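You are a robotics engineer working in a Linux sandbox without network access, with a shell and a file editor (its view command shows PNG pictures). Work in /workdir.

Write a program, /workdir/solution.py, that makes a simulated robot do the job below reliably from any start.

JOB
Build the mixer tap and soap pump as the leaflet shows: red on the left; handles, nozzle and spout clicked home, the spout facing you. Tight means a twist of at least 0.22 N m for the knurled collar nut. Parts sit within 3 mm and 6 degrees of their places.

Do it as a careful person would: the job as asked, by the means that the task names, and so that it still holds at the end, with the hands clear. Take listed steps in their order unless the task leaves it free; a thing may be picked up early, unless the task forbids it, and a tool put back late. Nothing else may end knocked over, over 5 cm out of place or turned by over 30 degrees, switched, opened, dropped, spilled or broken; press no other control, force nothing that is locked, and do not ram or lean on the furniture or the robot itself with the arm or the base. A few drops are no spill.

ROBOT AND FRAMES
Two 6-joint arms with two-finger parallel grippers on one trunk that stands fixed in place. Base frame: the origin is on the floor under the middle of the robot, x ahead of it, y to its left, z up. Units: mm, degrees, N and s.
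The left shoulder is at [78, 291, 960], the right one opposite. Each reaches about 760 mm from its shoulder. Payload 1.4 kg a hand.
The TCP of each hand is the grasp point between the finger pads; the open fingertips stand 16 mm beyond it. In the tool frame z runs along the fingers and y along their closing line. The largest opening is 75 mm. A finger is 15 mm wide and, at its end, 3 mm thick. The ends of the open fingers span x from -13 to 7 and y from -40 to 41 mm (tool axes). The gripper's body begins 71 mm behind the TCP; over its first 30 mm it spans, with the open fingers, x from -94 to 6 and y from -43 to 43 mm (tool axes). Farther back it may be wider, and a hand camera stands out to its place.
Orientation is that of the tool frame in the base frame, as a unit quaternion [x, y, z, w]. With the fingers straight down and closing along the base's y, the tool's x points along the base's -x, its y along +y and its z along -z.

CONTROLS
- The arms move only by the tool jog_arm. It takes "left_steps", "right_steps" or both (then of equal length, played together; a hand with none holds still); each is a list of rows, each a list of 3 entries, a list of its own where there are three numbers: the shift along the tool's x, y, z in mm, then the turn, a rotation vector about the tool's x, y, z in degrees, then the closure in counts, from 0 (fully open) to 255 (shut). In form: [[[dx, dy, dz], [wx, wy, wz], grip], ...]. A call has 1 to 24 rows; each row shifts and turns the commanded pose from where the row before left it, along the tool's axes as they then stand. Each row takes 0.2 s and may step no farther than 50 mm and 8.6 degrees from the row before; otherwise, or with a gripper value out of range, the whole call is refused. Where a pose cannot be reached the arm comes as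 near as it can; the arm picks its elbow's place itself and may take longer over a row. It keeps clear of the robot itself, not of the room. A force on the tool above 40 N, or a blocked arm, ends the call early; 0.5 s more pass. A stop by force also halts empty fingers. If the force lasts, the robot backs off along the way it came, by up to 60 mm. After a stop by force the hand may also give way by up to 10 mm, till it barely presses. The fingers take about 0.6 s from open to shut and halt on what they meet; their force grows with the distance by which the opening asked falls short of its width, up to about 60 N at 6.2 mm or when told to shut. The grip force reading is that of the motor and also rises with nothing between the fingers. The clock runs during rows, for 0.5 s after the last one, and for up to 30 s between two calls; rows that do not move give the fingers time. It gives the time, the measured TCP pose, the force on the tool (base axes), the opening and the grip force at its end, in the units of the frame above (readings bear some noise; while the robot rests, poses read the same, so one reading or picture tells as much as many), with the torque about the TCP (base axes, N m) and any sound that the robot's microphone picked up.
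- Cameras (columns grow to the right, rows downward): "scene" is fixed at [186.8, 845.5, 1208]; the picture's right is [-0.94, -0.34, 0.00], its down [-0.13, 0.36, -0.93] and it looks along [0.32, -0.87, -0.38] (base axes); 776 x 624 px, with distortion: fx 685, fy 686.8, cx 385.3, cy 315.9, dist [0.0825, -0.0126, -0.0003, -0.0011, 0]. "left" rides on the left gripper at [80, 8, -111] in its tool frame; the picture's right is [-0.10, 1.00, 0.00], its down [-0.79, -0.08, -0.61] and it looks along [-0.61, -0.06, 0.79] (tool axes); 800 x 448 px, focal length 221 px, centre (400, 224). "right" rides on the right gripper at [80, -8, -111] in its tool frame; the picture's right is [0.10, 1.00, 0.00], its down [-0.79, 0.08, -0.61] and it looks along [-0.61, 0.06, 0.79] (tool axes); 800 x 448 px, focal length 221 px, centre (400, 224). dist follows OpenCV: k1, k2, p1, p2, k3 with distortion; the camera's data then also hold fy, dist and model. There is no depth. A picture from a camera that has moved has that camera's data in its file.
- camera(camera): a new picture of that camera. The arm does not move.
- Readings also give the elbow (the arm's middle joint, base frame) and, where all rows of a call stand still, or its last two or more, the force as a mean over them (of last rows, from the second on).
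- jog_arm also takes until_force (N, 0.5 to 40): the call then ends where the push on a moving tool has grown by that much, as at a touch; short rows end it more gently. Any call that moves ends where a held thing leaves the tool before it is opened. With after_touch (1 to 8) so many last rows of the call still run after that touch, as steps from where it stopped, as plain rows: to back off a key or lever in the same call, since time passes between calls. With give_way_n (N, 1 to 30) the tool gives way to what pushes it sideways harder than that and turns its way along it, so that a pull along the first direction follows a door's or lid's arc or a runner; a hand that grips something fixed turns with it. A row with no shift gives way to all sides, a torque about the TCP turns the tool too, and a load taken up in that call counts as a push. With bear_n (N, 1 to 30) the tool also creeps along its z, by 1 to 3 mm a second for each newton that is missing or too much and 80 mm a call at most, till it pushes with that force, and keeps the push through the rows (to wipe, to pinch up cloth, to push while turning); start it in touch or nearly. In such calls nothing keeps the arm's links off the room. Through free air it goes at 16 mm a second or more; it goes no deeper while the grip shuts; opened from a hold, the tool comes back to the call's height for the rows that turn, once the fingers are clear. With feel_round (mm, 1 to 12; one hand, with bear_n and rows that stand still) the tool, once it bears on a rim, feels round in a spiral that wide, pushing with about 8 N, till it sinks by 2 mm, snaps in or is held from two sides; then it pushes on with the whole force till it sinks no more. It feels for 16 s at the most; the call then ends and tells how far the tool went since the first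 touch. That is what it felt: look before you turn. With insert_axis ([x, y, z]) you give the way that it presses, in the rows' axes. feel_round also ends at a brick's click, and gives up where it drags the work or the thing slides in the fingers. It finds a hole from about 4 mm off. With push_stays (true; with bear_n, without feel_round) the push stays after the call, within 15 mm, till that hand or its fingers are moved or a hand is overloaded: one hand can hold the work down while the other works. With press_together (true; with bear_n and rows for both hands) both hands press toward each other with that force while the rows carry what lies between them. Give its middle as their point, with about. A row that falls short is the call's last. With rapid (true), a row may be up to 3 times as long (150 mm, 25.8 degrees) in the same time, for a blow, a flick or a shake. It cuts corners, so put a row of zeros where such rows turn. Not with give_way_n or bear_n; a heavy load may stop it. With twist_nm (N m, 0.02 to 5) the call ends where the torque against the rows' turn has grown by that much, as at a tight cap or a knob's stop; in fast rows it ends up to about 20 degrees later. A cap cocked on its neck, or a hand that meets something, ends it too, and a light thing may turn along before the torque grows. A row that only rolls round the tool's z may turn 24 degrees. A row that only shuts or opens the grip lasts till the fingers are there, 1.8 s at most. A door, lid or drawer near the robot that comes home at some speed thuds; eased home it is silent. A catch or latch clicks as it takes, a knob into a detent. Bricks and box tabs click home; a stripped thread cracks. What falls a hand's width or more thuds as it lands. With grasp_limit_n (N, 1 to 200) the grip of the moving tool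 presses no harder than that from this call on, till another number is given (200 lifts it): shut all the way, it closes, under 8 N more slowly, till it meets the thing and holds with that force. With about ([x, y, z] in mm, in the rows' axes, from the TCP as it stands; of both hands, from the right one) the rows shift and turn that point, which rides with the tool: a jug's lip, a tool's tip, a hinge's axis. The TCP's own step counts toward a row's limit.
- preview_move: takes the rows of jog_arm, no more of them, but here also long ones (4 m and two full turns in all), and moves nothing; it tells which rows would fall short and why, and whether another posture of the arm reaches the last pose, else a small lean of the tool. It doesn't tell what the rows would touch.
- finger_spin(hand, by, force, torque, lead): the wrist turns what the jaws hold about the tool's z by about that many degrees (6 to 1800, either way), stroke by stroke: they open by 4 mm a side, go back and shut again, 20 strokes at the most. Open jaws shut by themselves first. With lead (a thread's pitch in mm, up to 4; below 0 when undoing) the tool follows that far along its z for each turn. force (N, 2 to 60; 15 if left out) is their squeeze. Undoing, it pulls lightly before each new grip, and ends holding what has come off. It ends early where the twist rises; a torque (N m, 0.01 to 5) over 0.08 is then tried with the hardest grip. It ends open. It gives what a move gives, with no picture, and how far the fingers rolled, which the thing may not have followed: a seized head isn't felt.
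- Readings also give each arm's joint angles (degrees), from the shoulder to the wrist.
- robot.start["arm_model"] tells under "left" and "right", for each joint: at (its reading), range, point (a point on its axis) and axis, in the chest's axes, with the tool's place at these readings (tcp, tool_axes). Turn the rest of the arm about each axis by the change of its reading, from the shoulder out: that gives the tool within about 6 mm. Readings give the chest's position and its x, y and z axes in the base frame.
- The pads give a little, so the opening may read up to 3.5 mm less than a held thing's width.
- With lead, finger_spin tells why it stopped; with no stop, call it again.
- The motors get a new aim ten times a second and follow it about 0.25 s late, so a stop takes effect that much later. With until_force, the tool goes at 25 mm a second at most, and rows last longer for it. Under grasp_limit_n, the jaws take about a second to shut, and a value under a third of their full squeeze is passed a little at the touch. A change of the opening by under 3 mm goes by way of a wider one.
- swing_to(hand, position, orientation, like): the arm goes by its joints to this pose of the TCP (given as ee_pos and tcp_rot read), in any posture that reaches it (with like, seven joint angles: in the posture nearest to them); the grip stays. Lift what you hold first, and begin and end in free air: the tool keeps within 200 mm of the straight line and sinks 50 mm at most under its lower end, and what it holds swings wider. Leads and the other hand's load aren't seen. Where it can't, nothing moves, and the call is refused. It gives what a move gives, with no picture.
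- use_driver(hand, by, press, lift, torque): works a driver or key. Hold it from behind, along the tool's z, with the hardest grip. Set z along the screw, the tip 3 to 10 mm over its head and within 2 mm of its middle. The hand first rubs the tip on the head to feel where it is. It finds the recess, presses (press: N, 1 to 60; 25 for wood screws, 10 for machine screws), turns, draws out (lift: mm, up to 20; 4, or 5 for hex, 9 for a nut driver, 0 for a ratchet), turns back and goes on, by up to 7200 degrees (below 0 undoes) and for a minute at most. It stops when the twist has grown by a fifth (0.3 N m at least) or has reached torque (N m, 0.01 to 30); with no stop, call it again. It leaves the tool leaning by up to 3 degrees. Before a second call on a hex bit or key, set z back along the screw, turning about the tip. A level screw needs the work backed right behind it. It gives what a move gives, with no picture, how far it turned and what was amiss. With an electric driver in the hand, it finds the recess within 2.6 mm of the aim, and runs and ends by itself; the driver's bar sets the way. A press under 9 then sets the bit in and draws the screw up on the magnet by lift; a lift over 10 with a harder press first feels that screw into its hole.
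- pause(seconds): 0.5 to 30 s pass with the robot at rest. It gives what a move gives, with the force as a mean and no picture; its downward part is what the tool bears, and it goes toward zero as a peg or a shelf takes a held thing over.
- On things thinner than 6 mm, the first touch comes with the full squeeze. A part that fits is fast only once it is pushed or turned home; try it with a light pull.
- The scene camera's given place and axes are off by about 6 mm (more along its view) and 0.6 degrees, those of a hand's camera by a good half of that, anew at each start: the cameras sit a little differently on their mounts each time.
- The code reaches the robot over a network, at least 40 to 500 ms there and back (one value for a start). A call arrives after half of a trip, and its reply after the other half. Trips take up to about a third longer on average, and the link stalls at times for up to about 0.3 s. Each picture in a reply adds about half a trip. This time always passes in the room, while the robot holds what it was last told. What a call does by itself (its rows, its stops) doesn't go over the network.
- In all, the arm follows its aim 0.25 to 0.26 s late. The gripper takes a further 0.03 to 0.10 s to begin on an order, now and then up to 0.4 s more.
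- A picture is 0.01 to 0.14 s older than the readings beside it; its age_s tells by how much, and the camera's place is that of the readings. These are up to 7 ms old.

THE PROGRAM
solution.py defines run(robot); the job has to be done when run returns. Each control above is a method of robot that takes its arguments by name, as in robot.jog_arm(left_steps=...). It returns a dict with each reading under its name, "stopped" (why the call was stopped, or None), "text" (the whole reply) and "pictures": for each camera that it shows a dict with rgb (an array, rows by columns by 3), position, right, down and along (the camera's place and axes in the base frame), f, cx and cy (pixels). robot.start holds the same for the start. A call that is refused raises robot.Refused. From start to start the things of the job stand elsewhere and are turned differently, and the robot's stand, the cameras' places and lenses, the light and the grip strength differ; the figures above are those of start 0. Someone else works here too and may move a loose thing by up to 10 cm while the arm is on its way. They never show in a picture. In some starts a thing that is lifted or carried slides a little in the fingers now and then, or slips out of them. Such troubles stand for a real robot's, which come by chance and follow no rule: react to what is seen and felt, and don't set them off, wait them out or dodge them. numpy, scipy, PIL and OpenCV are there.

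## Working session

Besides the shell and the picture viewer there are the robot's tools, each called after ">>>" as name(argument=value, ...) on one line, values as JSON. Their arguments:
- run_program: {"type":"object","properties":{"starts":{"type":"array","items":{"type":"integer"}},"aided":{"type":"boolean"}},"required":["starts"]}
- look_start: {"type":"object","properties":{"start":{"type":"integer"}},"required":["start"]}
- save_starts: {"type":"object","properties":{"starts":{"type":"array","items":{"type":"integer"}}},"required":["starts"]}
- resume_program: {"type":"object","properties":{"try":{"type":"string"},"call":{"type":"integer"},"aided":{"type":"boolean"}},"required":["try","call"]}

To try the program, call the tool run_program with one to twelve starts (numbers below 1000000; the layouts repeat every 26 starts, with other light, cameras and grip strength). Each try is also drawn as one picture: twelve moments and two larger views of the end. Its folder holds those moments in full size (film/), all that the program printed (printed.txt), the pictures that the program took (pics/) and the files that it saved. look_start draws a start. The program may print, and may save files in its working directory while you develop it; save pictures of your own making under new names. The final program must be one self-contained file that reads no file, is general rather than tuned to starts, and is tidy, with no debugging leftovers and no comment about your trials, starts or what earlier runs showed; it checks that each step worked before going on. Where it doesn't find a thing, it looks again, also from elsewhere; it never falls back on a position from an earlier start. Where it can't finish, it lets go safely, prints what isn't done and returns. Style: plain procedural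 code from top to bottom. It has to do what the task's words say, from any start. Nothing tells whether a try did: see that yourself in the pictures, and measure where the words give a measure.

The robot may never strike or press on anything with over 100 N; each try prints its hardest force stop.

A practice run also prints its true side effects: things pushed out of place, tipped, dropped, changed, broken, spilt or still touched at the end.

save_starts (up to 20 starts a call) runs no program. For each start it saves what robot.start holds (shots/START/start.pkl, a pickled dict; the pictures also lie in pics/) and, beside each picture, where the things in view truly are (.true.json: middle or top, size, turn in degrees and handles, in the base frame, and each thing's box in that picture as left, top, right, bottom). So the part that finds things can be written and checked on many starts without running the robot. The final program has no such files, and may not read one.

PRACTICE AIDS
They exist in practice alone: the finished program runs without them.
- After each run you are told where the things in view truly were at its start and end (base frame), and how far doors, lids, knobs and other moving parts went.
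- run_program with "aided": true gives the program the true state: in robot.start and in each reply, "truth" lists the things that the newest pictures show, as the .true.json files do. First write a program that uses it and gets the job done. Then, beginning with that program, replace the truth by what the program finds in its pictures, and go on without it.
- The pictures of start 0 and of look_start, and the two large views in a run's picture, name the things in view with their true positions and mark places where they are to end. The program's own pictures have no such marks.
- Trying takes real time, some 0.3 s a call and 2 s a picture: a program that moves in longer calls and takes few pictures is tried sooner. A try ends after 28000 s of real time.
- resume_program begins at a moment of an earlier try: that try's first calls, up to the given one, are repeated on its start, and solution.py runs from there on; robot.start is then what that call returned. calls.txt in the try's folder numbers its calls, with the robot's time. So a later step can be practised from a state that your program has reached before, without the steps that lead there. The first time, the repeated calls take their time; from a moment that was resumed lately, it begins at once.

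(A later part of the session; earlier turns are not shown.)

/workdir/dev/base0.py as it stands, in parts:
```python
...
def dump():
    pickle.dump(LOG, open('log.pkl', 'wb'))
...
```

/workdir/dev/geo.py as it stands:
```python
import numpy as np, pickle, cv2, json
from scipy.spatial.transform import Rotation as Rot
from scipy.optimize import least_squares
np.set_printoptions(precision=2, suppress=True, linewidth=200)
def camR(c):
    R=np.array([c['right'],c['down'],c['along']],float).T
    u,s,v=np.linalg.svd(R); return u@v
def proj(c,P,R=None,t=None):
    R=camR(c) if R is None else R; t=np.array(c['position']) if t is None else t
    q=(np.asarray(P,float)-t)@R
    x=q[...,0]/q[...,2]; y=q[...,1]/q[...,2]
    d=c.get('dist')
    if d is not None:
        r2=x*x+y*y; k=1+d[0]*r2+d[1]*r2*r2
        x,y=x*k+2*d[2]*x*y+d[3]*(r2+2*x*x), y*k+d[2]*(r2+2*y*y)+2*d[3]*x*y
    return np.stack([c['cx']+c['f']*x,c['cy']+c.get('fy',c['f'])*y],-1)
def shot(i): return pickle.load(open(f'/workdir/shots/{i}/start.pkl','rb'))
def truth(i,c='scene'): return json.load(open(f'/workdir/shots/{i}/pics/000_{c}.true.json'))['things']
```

View /workdir/pics/a.png

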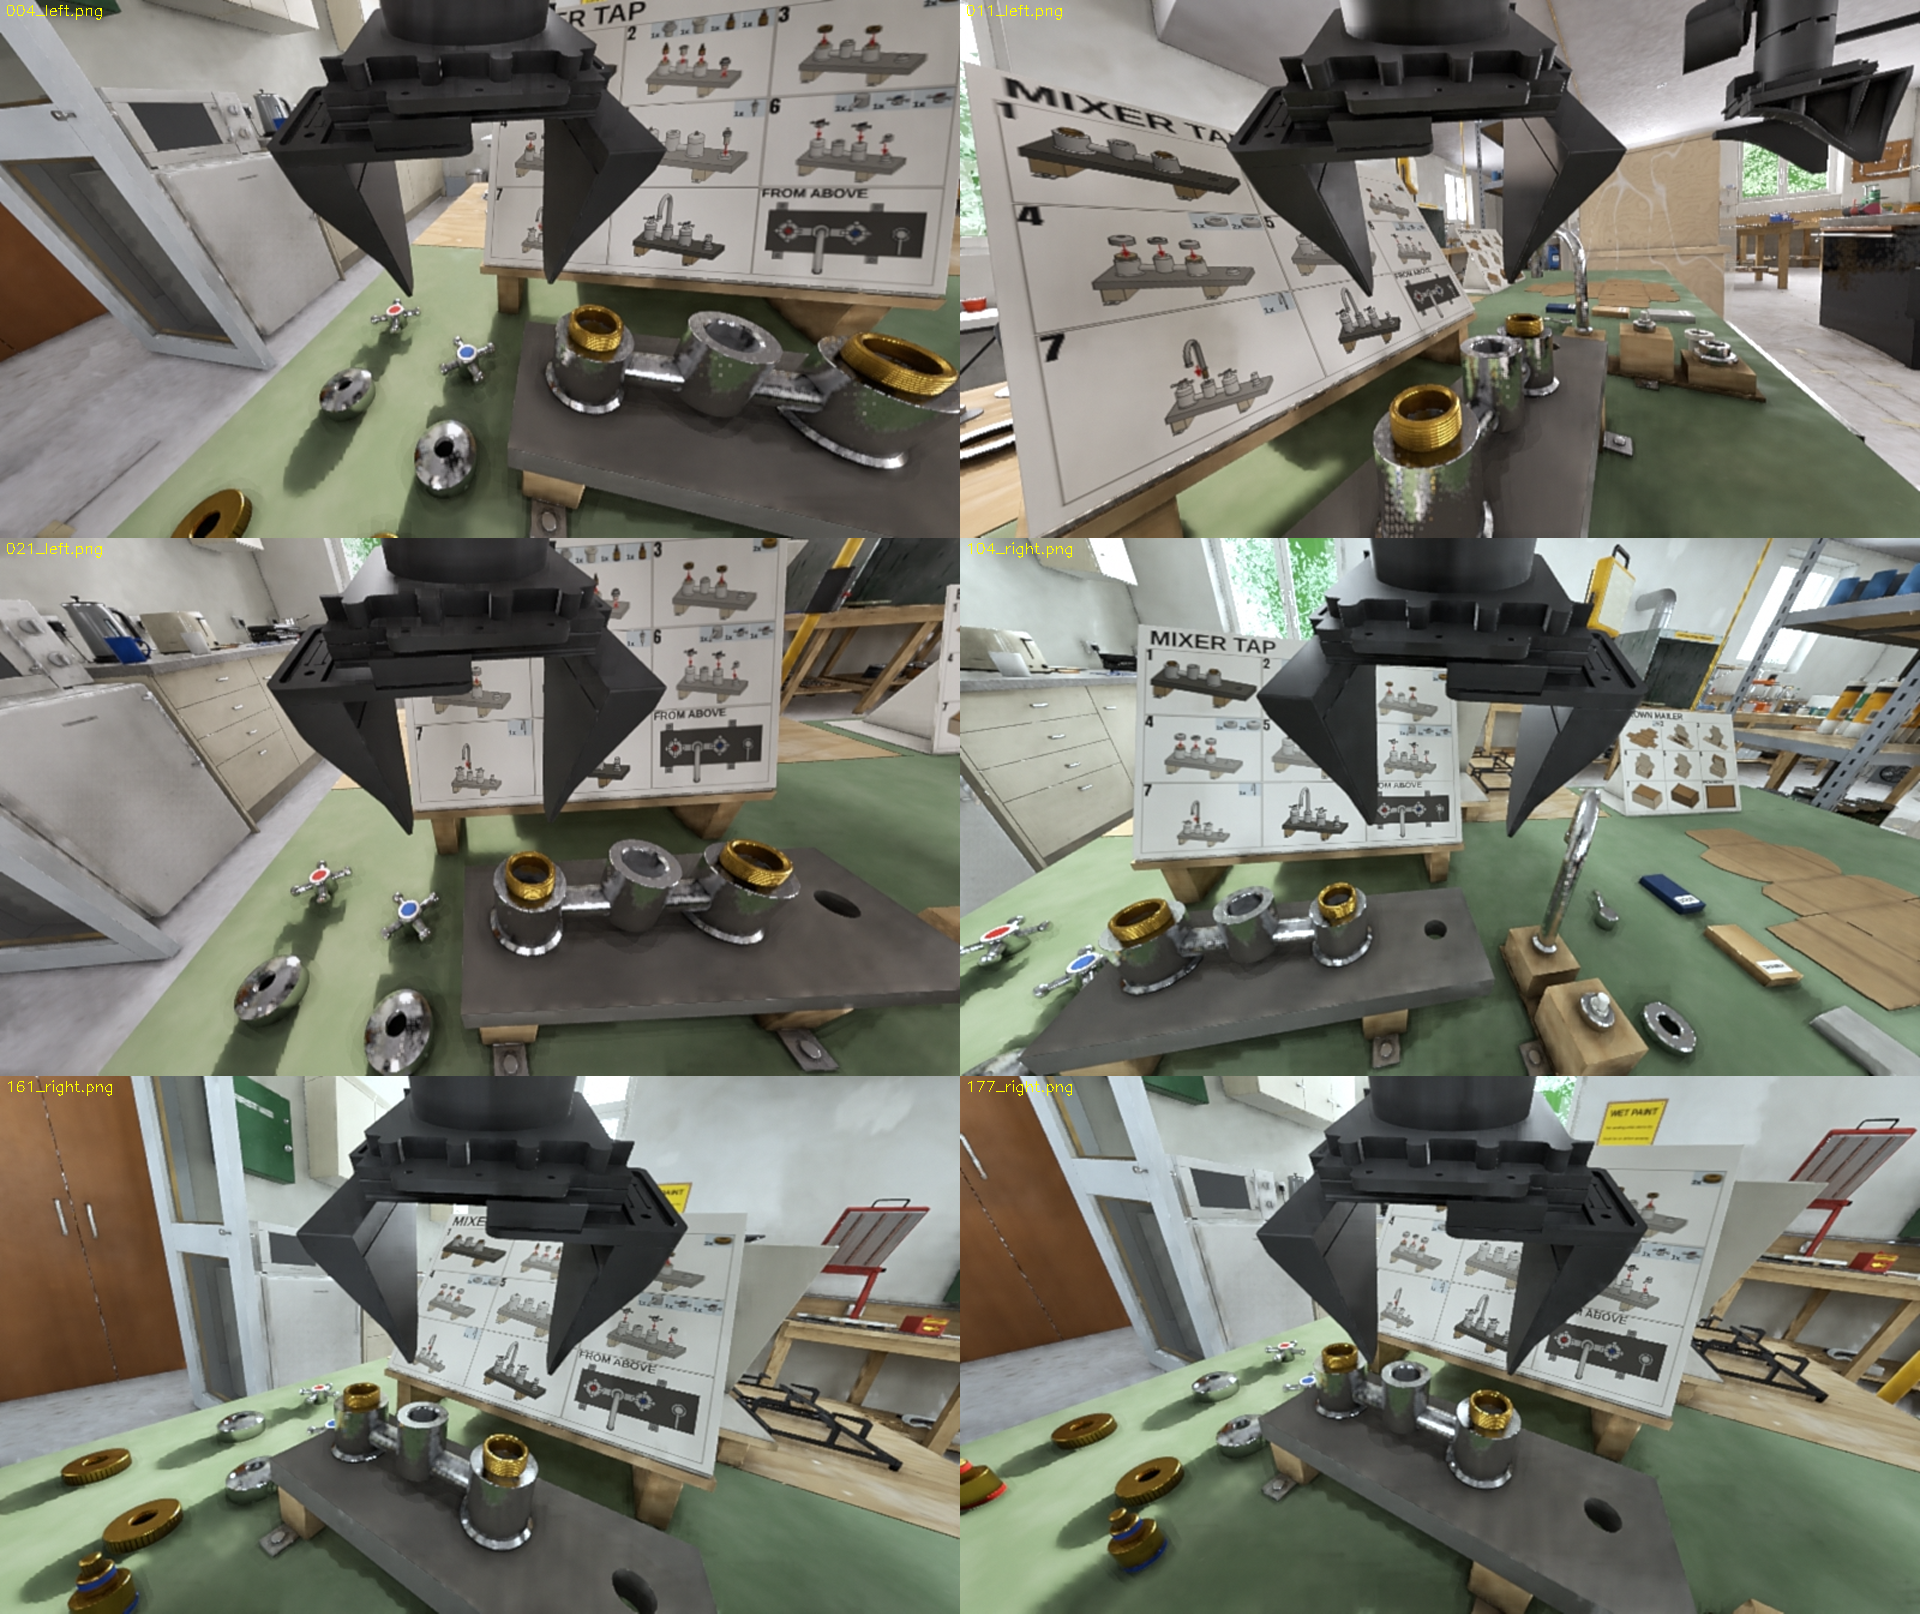

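```bash
cd /workdir; P=runs/005_start3/pics; python3 - <<'EOF'
import cv2,numpy as np
a=cv2.imread('runs/005_start3/pics/004_left.png')[::-1,::-1][240:448,400:800]
b=cv2.imread('runs/005_start3/pics/011_left.png')[::-1,::-1][240:448,300:700]
cv2.imwrite('pics/a.png',cv2.resize(np.vstack([a,b]),None,fx=4,fy=4,interpolation=cv2.INTER_CUBIC))
EOF
```

```text
(no output)
```

View /workdir/pics/a.png

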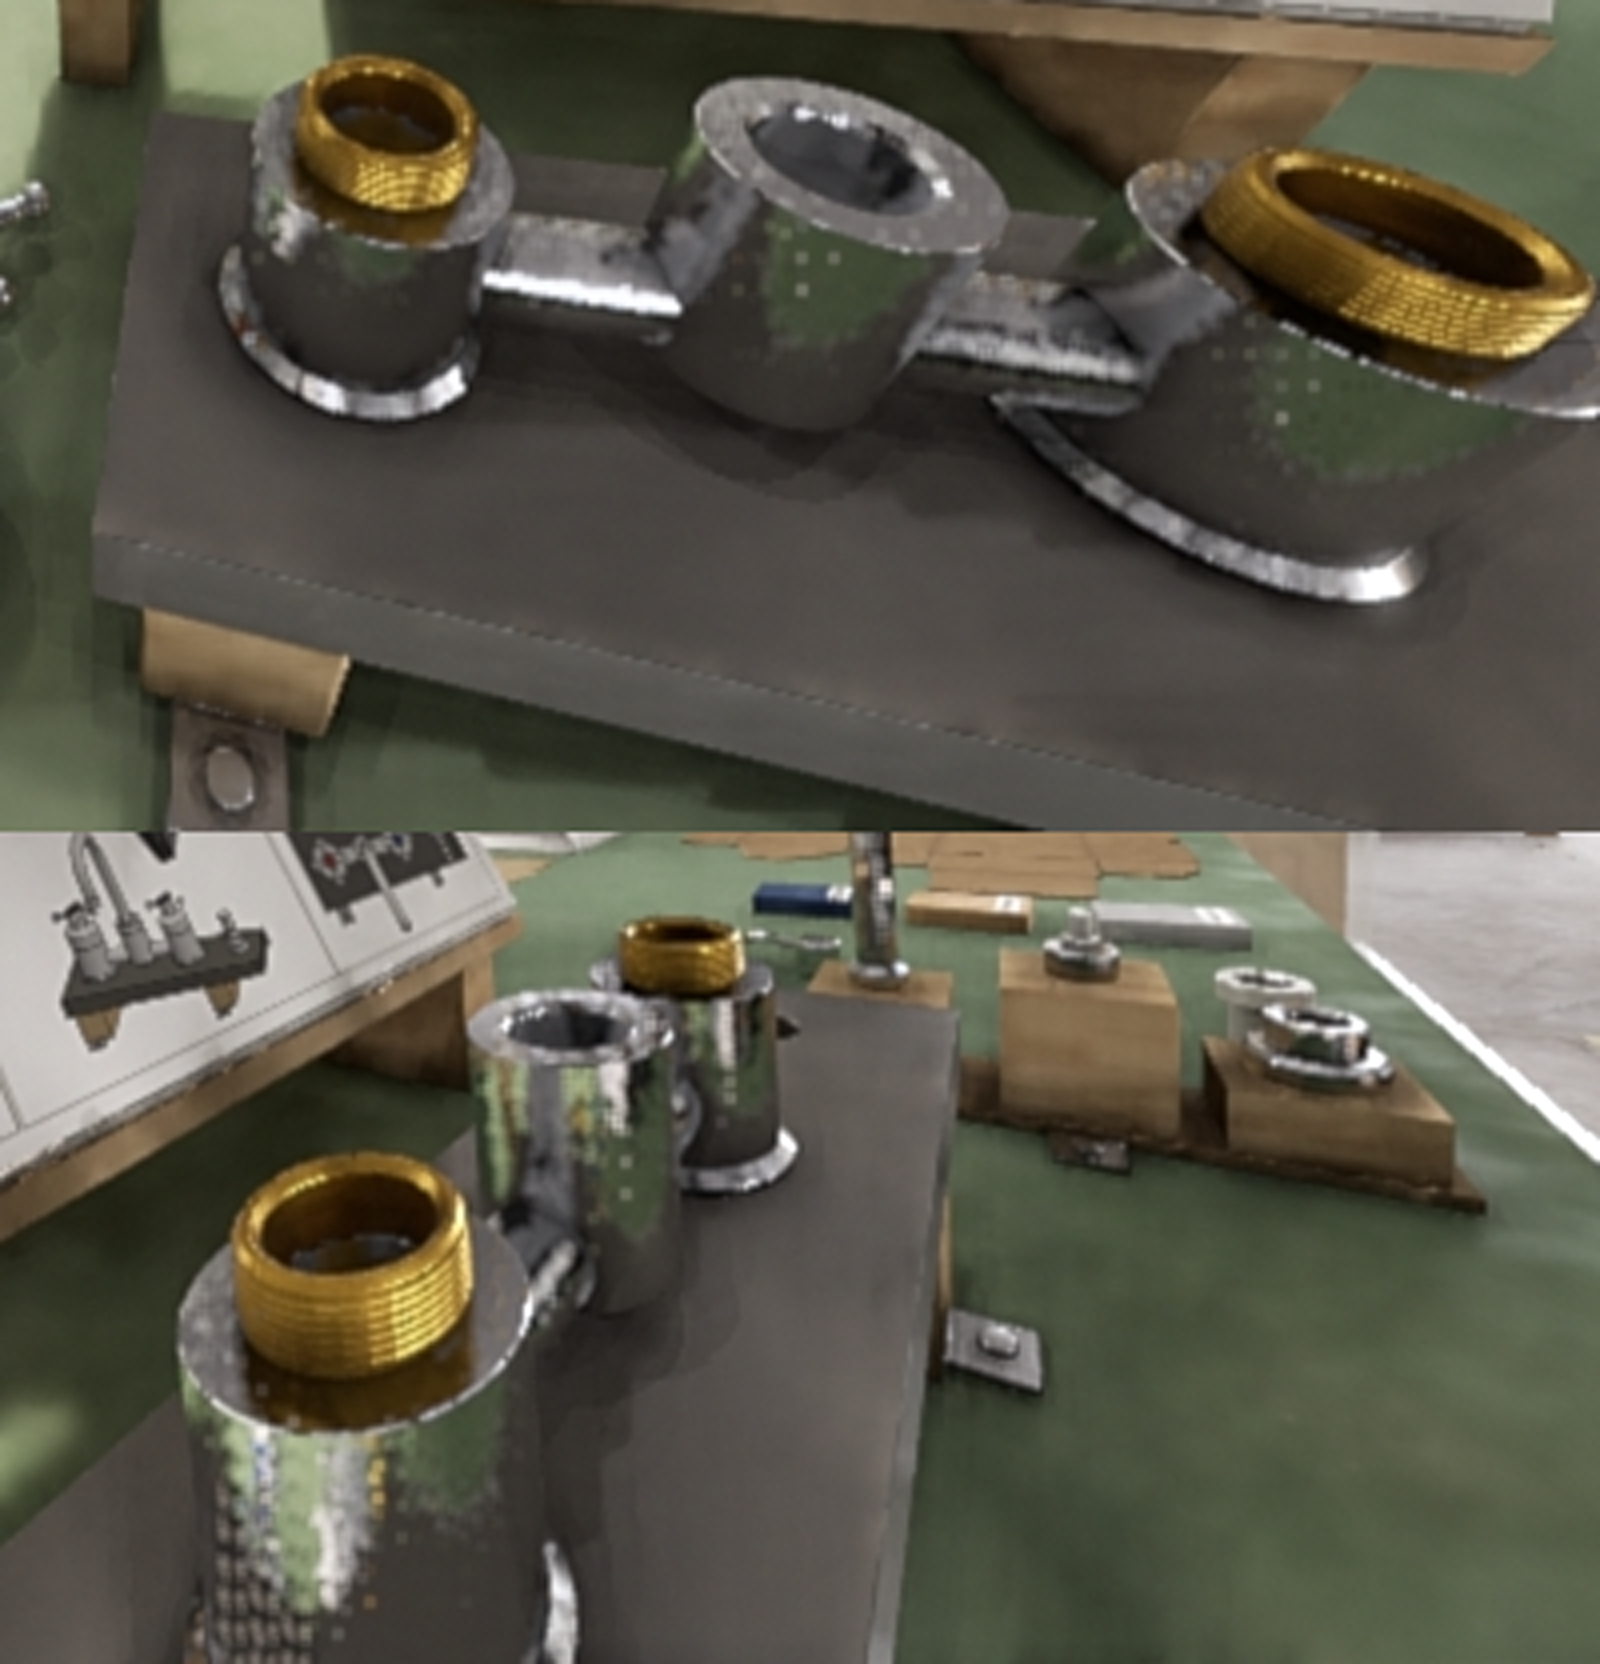

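```bash
cd /workdir; cat > dev/ef.py <<'EOF'
from geo import *
def unit(v): return v/np.maximum(np.linalg.norm(v,axis=-1,keepdims=True),1e-9)
def rv(w): return Rot.from_rotvec(w,degrees=True).as_matrix()
def feat(rgb):
    i=cv2.GaussianBlur(rgb.astype(np.float32),(0,0),0.6)
    r,g,b=i[...,0],i[...,1],i[...,2]
    y=(r+g+b)/3
    return np.dstack([y,2*(r-g),1.5*(b-g)])
def look(img,uv):
    uv=uv.astype(np.float32); sh=uv.shape[:-1]
    m=uv.reshape(sh[0],-1,2)
    return cv2.remap(img,m[...,0],m[...,1],cv2.INTER_LINEAR,borderMode=cv2.BORDER_REPLICATE).reshape(sh+img.shape[2:])
def pj(R,t,P,f=221.1):
    q=(P-t)@R
    return q[...,:2]/np.maximum(q[...,2:],1)*f+[399.5,223.5], q[...,2]
def hit_cyl(P,D,c,r,z0,z1):
    o=P[:,:2]-c; d=D[:,:2]
    a=(d*d).sum(1)+1e-12; b=(o*d).sum(1); q=b*b-a*((o*o).sum(1)-r*r)
    s=np.sqrt(np.maximum(q,0)); dz=np.where(abs(D[:,2])<1e-9,1e-9,D[:,2])
    u,v=(z0-P[:,2])/dz,(z1-P[:,2])/dz
    lo=np.maximum(np.maximum((-b-s)/a,np.minimum(u,v)),0); hi=np.minimum(np.minimum((-b+s)/a,np.maximum(u,v)),1)
    return (q>0)&(hi>lo)
def hit_box(P,D,a,b):
    D=np.where(abs(D)<1e-9,1e-9,D); u,v=(np.array(a)-P)/D,(np.array(b)-P)/D
    return np.minimum(np.maximum(u,v).min(1),1)>np.maximum(np.minimum(u,v).max(1),0)
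def circle(c,r,z,n):
    a=np.arange(n)*2*np.pi/n
    return np.c_[c[0]+r*np.cos(a),c[1]+r*np.sin(a),np.full(n,z)],np.c_[-np.sin(a),np.cos(a),0*a]
def line(a,b,n):
    a,b=np.array(a,float),np.array(b,float); s=(np.arange(n)+.5)[:,None]/n
    return a+s*(b-a),np.tile(unit(b-a),(n,1))
def sil(c,r,z0,z1,eye,n):
    d=eye[:2]-c; L=np.linalg.norm(d); a=np.arctan2(d[1],d[0]); b=np.arccos(min(r/L,1))
    o=[line([c[0]+r*np.cos(a+s*b),c[1]+r*np.sin(a+s*b),z0],[c[0]+r*np.cos(a+s*b),c[1]+r*np.sin(a+s*b),z1],n) for s in(1,-1)]
    return np.vstack([o[0][0],o[1][0]]),np.vstack([o[0][1],o[1][1]])
PAR=dict(x0=-60,x1=60,y0=-213,y1=123,th=24,hy=-170,hr=13,hx=0,vy=75,fr=28,br=24,bz=50,nr=16,nz=64,ni=12.5,cr=21,cz=64,ci=13.5,niz=63,nrz=63)
def tap_edges(p,eye):
    E=[]
    x0,x1,y0,y1=p['x0'],p['x1'],p['y0'],p['y1']
    for z in(0,-p['th']):
        E+=[line([x0,y0,z],[x0,y1,z],70),line([x1,y0,z],[x1,y1,z],70),line([x0,y0,z],[x1,y0,z],30),line([x0,y1,z],[x1,y1,z],30)]
    for x in(x0,x1):
        for y in(y0,y1): E.append(line([x,y,-3],[x,y,3-p['th']],5))
    E.append(circle([p['hx'],p['hy']],p['hr'],0,32))
    for s in(1,-1):
        c=np.array([0,s*p['vy']])
        E+=[circle(c,p['fr'],1,40),circle(c,p['br'],p['bz'],40),circle(c,p['nr'],p['nrz'],40),circle(c,p['ni'],p['niz'],32),sil(c,p['nr'],p['bz']+1,p['nz']-1,eye,5),sil(c,p['br'],8,p['bz']-1,eye,10)]
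    c=np.zeros(2)
    E+=[circle(c,p['cr'],p['cz'],40),circle(c,p['ci'],p['cz'],32),sil(c,p['cr'],36,p['cz']-1,eye,8)]
    return np.vstack([e[0] for e in E]),np.vstack([e[1] for e in E]),np.concatenate([np.full(len(e[0]),i) for i,e in enumerate(E)])
def tap_vis(p,P,eye):
    D=eye-P; e=.4
    h=hit_box(P,D,[p['x0']+e,p['y0']+e,e-p['th']],[p['x1']-e,p['y1']-e,-e])|hit_box(P,D,[-11,-75,14],[11,75,36])
    for s in(1,-1):
        c=np.array([0,s*p['vy']])
        h|=hit_cyl(P,D,c,p['br']-e,0,p['bz']-e)|hit_cyl(P,D,c,p['nr']-e,0,min(p['niz'],p['nrz'])-e)
    h|=hit_cyl(P,D,np.zeros(2),p['cr']-e,10,p['cz']-e)
    return ~h
def cands(F,uv,n,W):
    s=np.arange(-W-1,W+1.01,.5); t=np.c_[-n[:,1],n[:,0]]
    g=uv[:,None,None]+s[None,:,None,None]*n[:,None,None]+np.array([-1.2,0,1.2])[None,None,:,None]*t[:,None,None]
    pr=look(F,g).mean(2)
    m=np.linalg.norm(pr[:,2:]-pr[:,:-2],axis=2); s=s[1:-1]
    a,b,c=m[:,:-2],m[:,1:-1],m[:,2:]
    pk=(b>a)&(b>=c)&(b>2.5)
    off=s[1:-1]+.25*(a-c)/np.minimum(a-2*b+c,-1e-6)*pk
    return off,pk*b/(b+8)
def setup(R,t,P,T,mask):
    uv,z=pj(R,t,P); d=pj(R,t,P+T*.5)[0]-uv; n=unit(np.c_[-d[:,1],d[:,0]])
    ok=(z>20)&(uv[:,0]>4)&(uv[:,0]<795)&(uv[:,1]>4)&(uv[:,1]<443)
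    k=np.clip(np.round(uv).astype(int),0,[799,447]); ok&=~mask[k[:,1],k[:,0]]
    return uv,n,ok
def jac(R,t,P,n):
    q=(P-t)@R; z=q[:,2:]
    g=221.1*np.c_[n/z,-(n*q[:,:2]).sum(1,keepdims=True)/z**2]@R.T
    return np.c_[-np.cross(P-t,g)*np.pi/180,-g]
def track(F,mask,R,t,p,sched=(6,4,2.5,2)):
    for W in sched:
        P,T,I=tap_edges(p,t); uv,n,ok=setup(R,t,P,T,mask); ok&=tap_vis(p,P,t)
        P,uv,n=P[ok],uv[ok],n[ok]
        off,w=cands(F,uv,n,W); J=jac(R,t,P,n); x=np.zeros(6)
        for sg in np.geomspace(W/2,max(.6,W/5),8):
            r=off-(J@x)[:,None]; k=w*np.exp(-.5*(r/sg)**2); k/=k.sum(1,keepdims=True)+.15
            a=k.sum(1); H=(J*a[:,None]).T@J+np.diag([.01]*3+[.01]*3)
            x=x+np.linalg.solve(H,J.T@(k*r).sum(1))
        R=rv(x[:3])@R; t=t+x[3:]
    j=k.argmax(1); i=np.arange(len(j))
    return R,t,dict(idx=np.where(ok)[0],uv=uv+n*off[i,j][:,None],n=n,w=k[i,j],H=H,r=r[i,j],score=a.mean(),I=I[ok])
def coarse(F,mask,R,t,p,span=7):
    P,T,I=tap_edges(p,t); uv,n,ok=setup(R,t,P,T,mask); ok&=tap_vis(p,P,t); P,n=P[ok][::2],n[ok][::2]
    G=cv2.GaussianBlur(F,(0,0),1.); gx,gy=cv2.Sobel(G,-1,1,0)/8,cv2.Sobel(G,-1,0,1)/8
    tot=np.sqrt((gx**2+gy**2).sum(2))
    M=np.array([cv2.GaussianBlur(((gx*np.cos(a)+gy*np.sin(a))**2).sum(2)/(tot**2+9)*~mask-.5*tot**2/(tot**2+9)*~mask,(0,0),1.5) for a in np.arange(8)*np.pi/8])
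    b=np.round(np.arctan2(n[:,1],n[:,0])/np.pi*8).astype(int)%8
    g=np.arange(-span,span+.1,1.); w=np.stack(np.meshgrid(g,g,g),-1).reshape(-1,3)
    q=np.einsum('pi,kij->kpj',P-t,rv(w)@R)
    u=np.clip(np.round(q[...,:2]/np.maximum(q[...,2:],1)*221.1+[399.5,223.5]).astype(int),0,[799,447])
    s=M[b,u[...,1],u[...,0]].mean(1)
    return rv(w[s.argmax()])@R,s.max()
def gripmask(ims):
    m=np.percentile(np.array([i.max(2) for i in ims]),70,axis=0)<95
    m[:170]=0; m[:,:190]=0; m[:,620:]=0
    return cv2.dilate(cv2.morphologyEx(m.astype(np.uint8),cv2.MORPH_CLOSE,np.ones((15,15))),np.ones((11,11)))>0
def draw(rgb,uvs,sc=3,crop=None,cols=((0,255,255),(255,0,0))):
    im=cv2.resize(rgb,None,fx=sc,fy=sc,interpolation=cv2.INTER_CUBIC)
    for uv,c in zip(uvs,cols):
        for u in uv: cv2.circle(im,tuple(np.round(((u+.5)*sc-.5)*16).astype(int)),16,c,-1,cv2.LINE_AA,4)
    if crop: im=im[crop[1]*sc:crop[3]*sc,crop[0]*sc:crop[2]*sc]
    return im[::-1,::-1,::-1]
EOF
cat > dev/t3.py <<'EOF'
from ef import *
import sys,time
O=np.array([540,15,796.])
out=[]
for st in (0,3,9):
    L=pickle.load(open(f'../runs/005_start{st}/log.pkl','rb'))
    for h in('left','right'):
        V=[r for r in L if r['tag']=='pic' and h in r['pictures']]
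        mask=gripmask([r['pictures'][h]['rgb'] for r in V])
        for r in V:
            c=r['pictures'][h]; F=feat(c['rgb']); R0=camR(c); t0=c['position']-O
            R,s=coarse(F,mask,R0,t0,PAR)
            R,t,d=track(F,mask,R,t0,PAR,(10,8,6,4,3,2))
            w=Rot.from_matrix(R@R0.T).as_rotvec(degrees=True)
            if st==3: print(st,h,w,t-t0,len(d['w']),'%.2f %.2f'%(s,d['score']))
            out.append(dict(st=st,h=h,q=r[h+'_joint angles'],R=R,t=t,R0=R0,t0=t0,d=d,rgb=c['rgb'],mask=mask,p=r[h+'_ee_pos'],quat=r[h+'_tcp_rot']))
pickle.dump(out,open('/tmp/fit1.pkl','wb'))
ims=[]
for o in [out[72],out[75],out[79],out[72+36+3]]:
    P,T,I=tap_edges(PAR,o['t']); ims.append(draw(o['rgb'],[pj(o['R'],o['t'],P[o['d']['idx']])[0]],2,(0,0,800,224)))
cv2.imwrite('../pics/a.png',np.vstack(ims))
EOF
cd dev; time python3 t3.py
```

```text
Traceback (most recent call last):
  File "/workdir/dev/t3.py", line 16, in <module>
    out.append(dict(st=st,h=h,q=r[h+'_joint angles'],R=R,t=t,R0=R0,t0=t0,d=d,rgb=c['rgb'],mask=mask,p=r[h+'_ee_pos'],quat=r[h+'_tcp_rot']))
                                ~^^^^^^^^^^^^^^^^^^^
KeyError: 'left_joint angles'

real	0m2.114s
user	0m1.793s
sys	0m0.357s
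```

View /workdir/pics/a.png

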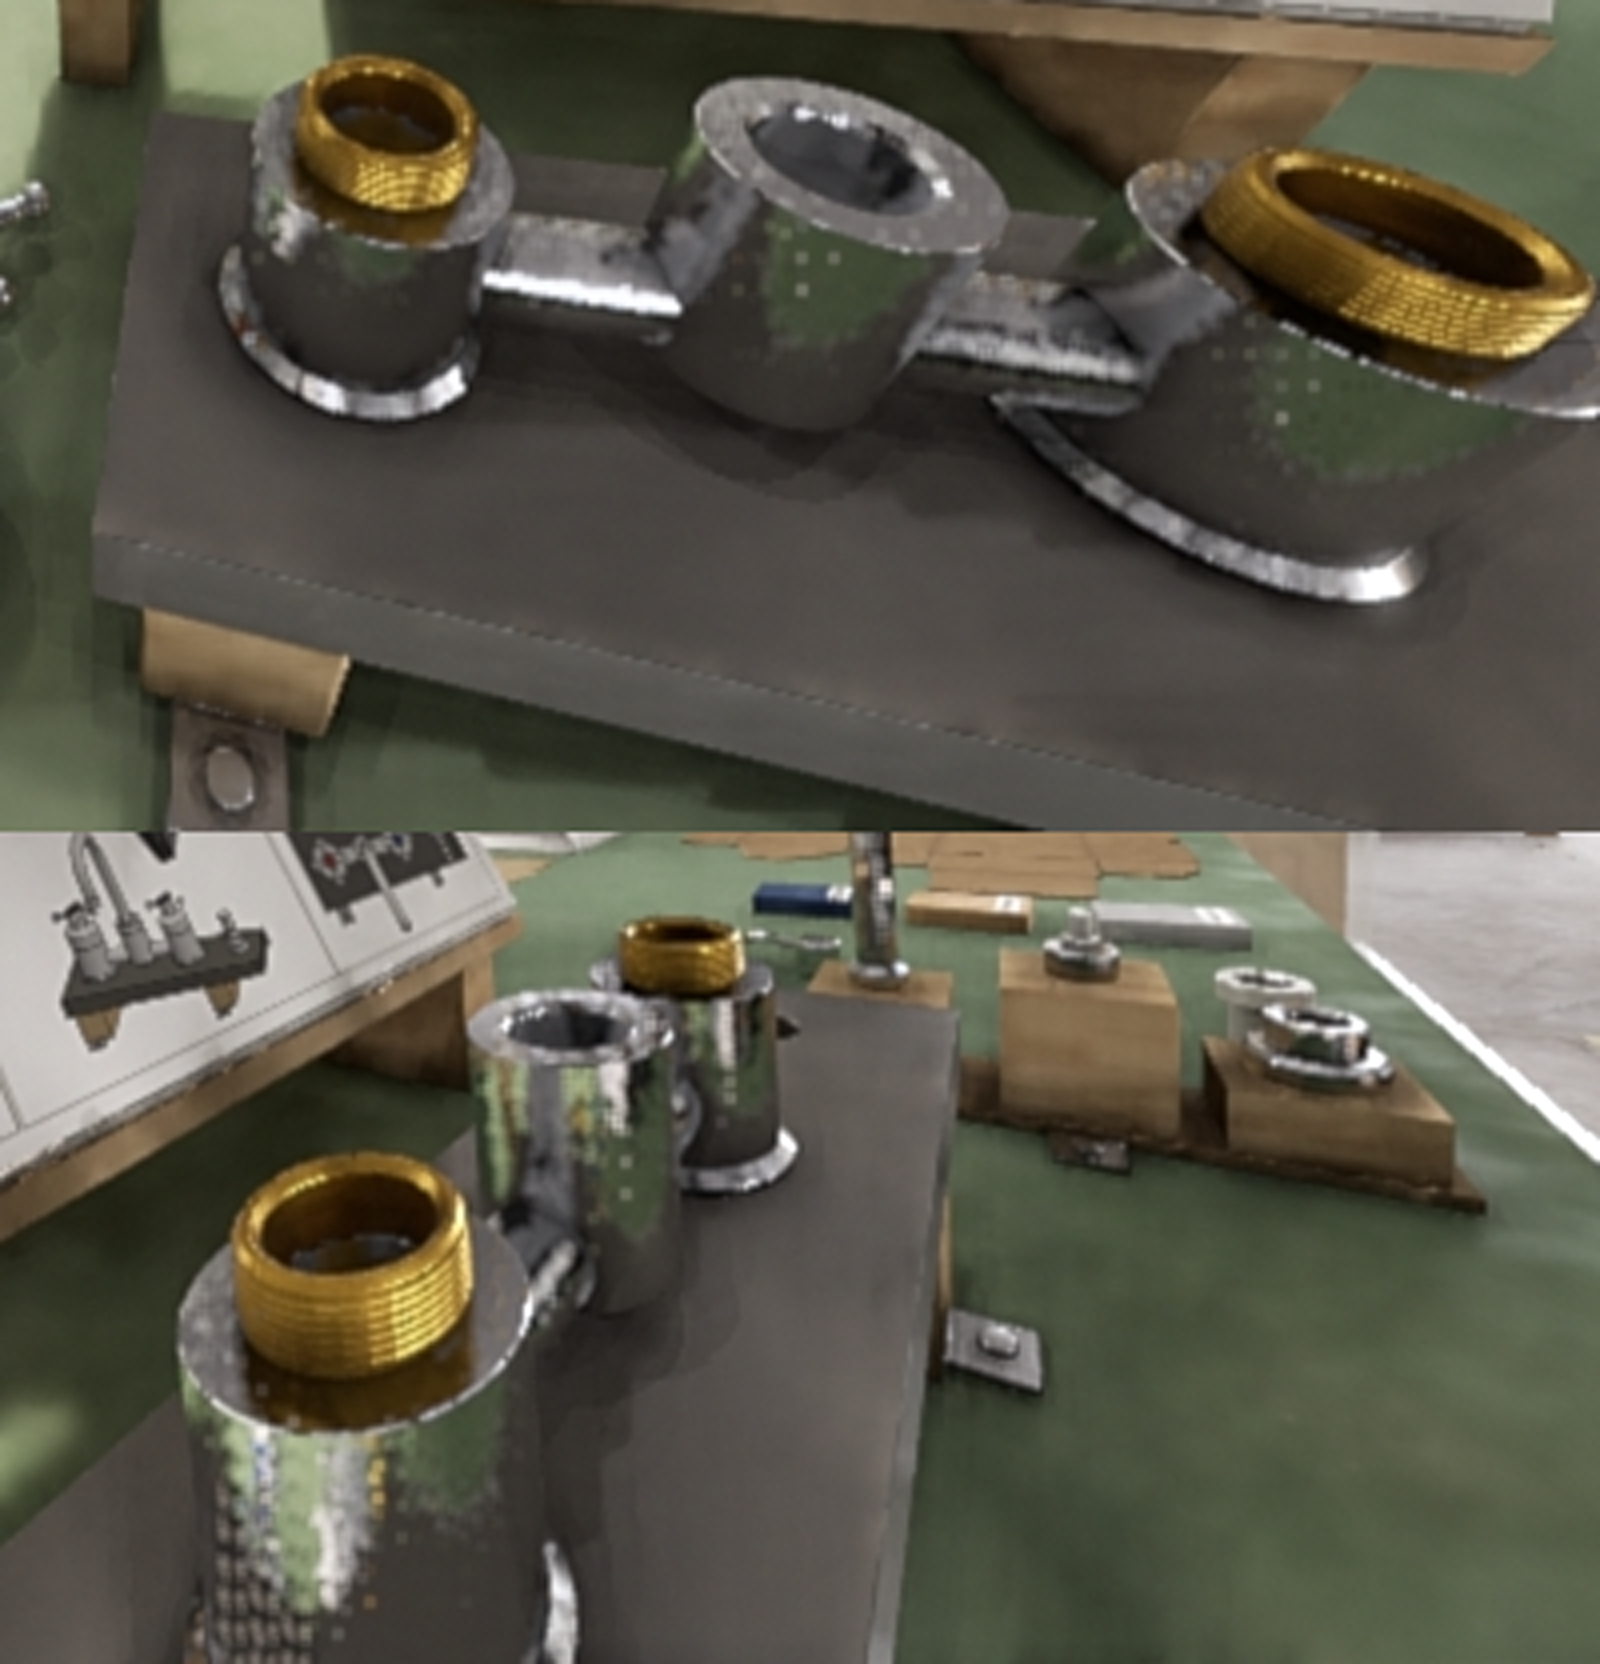

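```bash
cd /workdir/dev; python3 - <<'EOF'
import pickle
L=pickle.load(open('../runs/005_start3/log.pkl','rb'))
r=L[3]; print({k:v for k,v in r.items() if k not in('pictures','cmd')}); print({k:v for k,v in r['pictures']['left'].items() if k!='rgb'}); print(L[2]['text'])
EOF
sed -i "s/V=\[r for r in L if r\['tag'\]=='pic' and h in r\['pictures'\]\]/V=[{**L[i-1],**r} for i,r in enumerate(L) if r['tag']=='pic' and h in r['pictures']]/" t3.py; time python3 t3.py
```

```text
{'stopped': None, 'text': 'taken', 'taken': '', 'tag': 'pic'}
{'position': array([398. , 127.9, 982.9]), 'right': array([-0.2276,  0.9731,  0.0363]), 'down': array([0.4935, 0.0831, 0.8658]), 'along': array([ 0.8394,  0.215 , -0.4992]), 'f': 221.1, 'cx': 400.0, 'cy': 224.0, 'age_s': 0.022}
time_s: 5.6
left_ee_pos: [510.7, 157.3, 911.2]
left_tcp_rot: [-0.157, 0.968, 0.031, 0.191]
left_force: [-1.7, 1.2, -1.1]
left_moment: [-0.01, -0.02, -0.04]
left_gripper_width: 75.3
left_finger_force: 0.1
left_joint angles: [19.2, 37.4, 0.0, 70.4, 54.2, 103.4, 35.5]
left_elbow: [230.5, 241.5, 1168.8]
right_ee_pos: [259.0, -329.8, 997.6]
right_tcp_rot: [0.0, 1.0, -0.003, 0.001]
right_force: [1.2, -0.3, 0.0]
right_moment: [0.0, -0.02, -0.01]
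right_gripper_width: 75.2
right_finger_force: 0.0
right_joint angles: [-6.8, -6.0, 0.0, 106.3, 79.6, 90.4, -6.8]
right_elbow: [54.3, -298.6, 1225.7]
left joints allow a turn about the tool's z of: [160.0, -80.0]
chest position: [-0.0, -0.0, 959.9]
chest axes: [[1.0, 0.0, 0.0], [0.0, 1.0, 0.0], [0.0, 0.0, 1.0]]
3 left [0.63 2.2  0.35] [ 0.63 -1.13  0.34] 487 0.24 0.58
3 left [1.98 1.68 0.77] [-0.74 -0.83  2.45] 659 0.25 0.64
3 left [1.73 1.7  1.07] [-0.15 -1.74 -2.45] 418 0.24 0.63
3 left [1.74 1.75 1.22] [-1.39  1.37 -1.42] 507 0.22 0.68
3 left [2.25 1.34 0.8 ] [-1.92 -1.42 -1.77] 544 0.26 0.62
3 left [1.57 1.77 1.18] [-1.99 -0.82 -1.01] 616 0.21 0.65
3 left [2.05 1.56 0.97] [-1.28  0.52  0.14] 544 0.27 0.70
3 left [1.91 1.5  0.63] [-3.21 -3.62  1.87] 634 0.26 0.62
3 left [1.71 1.02 1.07] [-4.07 -2.98 -1.39] 656 0.26 0.62
3 left [2.32 0.63 0.88] [-3.04 -0.2  -4.02] 503 0.29 0.63
3 left [2.04 0.52 0.94] [-3.68 -1.23 -5.81] 550 0.23 0.61
3 left [1.63 1.61 0.5 ] [ 1.58  2.2  -1.19] 652 0.22 0.63
3 left [1.21 0.52 0.87] [-1.37  0.91 -8.06] 645 0.23 0.61
3 left [2.36 1.46 1.21] [-2.57  0.01 -0.21] 404 0.27 0.68
3 left [1.81 1.28 0.66] [-2.59 -0.58  0.75] 517 0.22 0.65
3 left [2.53 1.26 1.26] [-3.03  0.02  0.19] 414 0.25 0.68
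3 left [2.16 1.62 1.17] [-3.37 -2.28  0.06] 512 0.25 0.64
3 left [1.99 0.85 0.75] [-4.67 -4.03 -1.82] 635 0.26 0.61
3 left [2.16 0.69 0.88] [-2.85  0.11 -4.73] 592 0.26 0.62
3 left [2.29 0.82 1.21] [-3.94 -0.79 -1.36] 617 0.24 0.63
3 left [1.72 2.09 0.89] [ 0.89 -0.65  1.14] 692 0.22 0.65
3 left [2.05 1.15 1.12] [-4.56 -3.11 -0.97] 607 0.22 0.62
3 left [2.04 1.72 1.22] [-1.58 -1.9   1.53] 568 0.25 0.64
3 left [1.95 1.61 0.68] [2.15 2.91 0.63] 639 0.21 0.61
3 left [2.33 1.43 1.27] [-1.18  2.13 -0.95] 381 0.25 0.68
3 left [1.48 2.08 0.82] [-0.38 -3.02  1.36] 678 0.21 0.61
3 left [2.14 1.52 1.43] [-1.64  1.73  0.38] 470 0.24 0.71
3 left [1.42 1.56 1.06] [-3.71 -3.3   0.81] 584 0.24 0.57
3 left [2.19 1.54 1.4 ] [-2.78 -1.13  0.45] 512 0.28 0.63
3 left [1.37 1.03 0.95] [-3.11 -1.75 -2.81] 674 0.25 0.63
3 left [2.24 1.29 0.81] [-2.24 -0.18 -1.97] 514 0.27 0.64
3 left [1.6  0.5  0.76] [-4.58 -1.18 -3.48] 563 0.21 0.66
3 left [1.25 0.35 0.73] [-1.44  0.44 -7.92] 628 0.23 0.62
3 left [2.18 0.89 0.78] [-3.66 -0.56  0.06] 598 0.21 0.61
3 left [1.48 0.46 0.73] [-1.73  2.44 -7.01] 602 0.23 0.62
3 left [1.57 1.42 1.18] [-2.5   0.6  -1.06] 608 0.19 0.65
3 right [-2.78 -1.25  0.7 ] [-1.22  3.4   2.66] 388 0.29 0.67
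3 right [-1.64 -1.01  1.36] [-0.46 -1.97 -0.5 ] 560 0.24 0.64
3 right [-1.66 -1.03  1.47] [-3.13 -0.69 -1.51] 623 0.23 0.60
3 right [-1.5  -0.44  1.82] [-3.89  0.64 -1.31] 646 0.24 0.62
3 right [-1.55 -1.88  1.98] [-6.71  0.3  -5.68] 534 0.22 0.63
3 right [-1.38 -0.96  1.87] [-2.91 -0.47 -1.4 ] 651 0.23 0.62
3 right [-2.43 -1.36  0.73] [-0.36  1.81  1.69] 463 0.24 0.67
3 right [-1.72 -1.91  1.43] [-4.67 -1.77 -5.75] 624 0.22 0.66
3 right [-2.33 -0.57  0.79] [-4.59  1.3   0.39] 541 0.24 0.59
3 right [-2.7  -0.58  0.58] [-3.86  1.25  2.24] 589 0.27 0.63
3 right [-1.67 -1.12  1.54] [-2.67 -0.75 -0.95] 592 0.22 0.62
3 right [-2.18 -1.5   1.67] [2.72 2.42 2.89] 552 0.27 0.70
3 right [-1.29 -1.06  1.59] [-2.15 -2.04 -0.69] 589 0.24 0.62
3 right [-1.78 -1.39  1.43] [-3.09 -0.52 -3.11] 622 0.22 0.68
3 right [-2.32 -1.    1.55] [-0.03  2.49  2.15] 558 0.25 0.68
3 right [-1.96 -0.58  1.88] [-0.62  2.68  0.24] 615 0.23 0.64
3 right [-2.32 -1.36  0.57] [-0.87 -0.63  2.28] 568 0.22 0.69
3 right [-1.34 -0.83  1.62] [-3.45 -0.96 -1.15] 597 0.26 0.61
3 right [-1.73 -1.65  1.14] [-4.8  -1.74 -5.18] 639 0.24 0.65
3 right [-2.28 -1.38  0.97] [0.71 1.01 3.68] 505 0.26 0.66
3 right [-2.87 -1.5   0.42] [-1.37  3.01  3.04] 329 0.28 0.68
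3 right [-2.28 -0.44  0.86] [-5.38  0.96  0.9 ] 535 0.24 0.61
3 right [-2.53 -1.34  0.13] [-4.15  2.36  1.76] 490 0.26 0.63
3 right [-2.63 -1.56  0.67] [0.2  0.54 1.77] 409 0.29 0.67
3 right [-1.72 -0.7   1.98] [-2.04  1.69 -1.1 ] 644 0.24 0.66
3 right [-2.6  -0.88  0.49] [-4.94  1.8   0.77] 604 0.27 0.64
3 right [-2.57 -0.81  0.88] [-2.13  4.24  2.12] 493 0.27 0.66
3 right [-2.64 -0.88  0.7 ] [-2.96  2.3   1.03] 505 0.21 0.63
3 right [-2.25 -1.07  0.76] [-3.23  0.64 -0.18] 557 0.23 0.67
3 right [-1.31 -0.87  1.67] [-2.88 -1.91 -1.09] 649 0.25 0.63
3 right [-2.87 -1.35  0.61] [-1.74  3.82  2.12] 318 0.28 0.66
3 right [-1.26 -1.23  1.79] [-0.75 -2.44 -1.19] 557 0.26 0.65
3 right [-2.85 -1.22 -0.67] [-5.23  2.73  1.89] 449 0.22 0.64
3 right [-2.29 -1.26  1.38] [0.54 2.51 3.86] 542 0.26 0.67
3 right [-1.94 -0.09  1.3 ] [-3.29  1.22 -0.53] 344 0.28 0.67
3 right [-1.42 -1.17  1.57] [-2.85 -1.75 -0.92] 573 0.21 0.61
real	1m18.892s
user	1m12.930s
sys	0m5.991s
```

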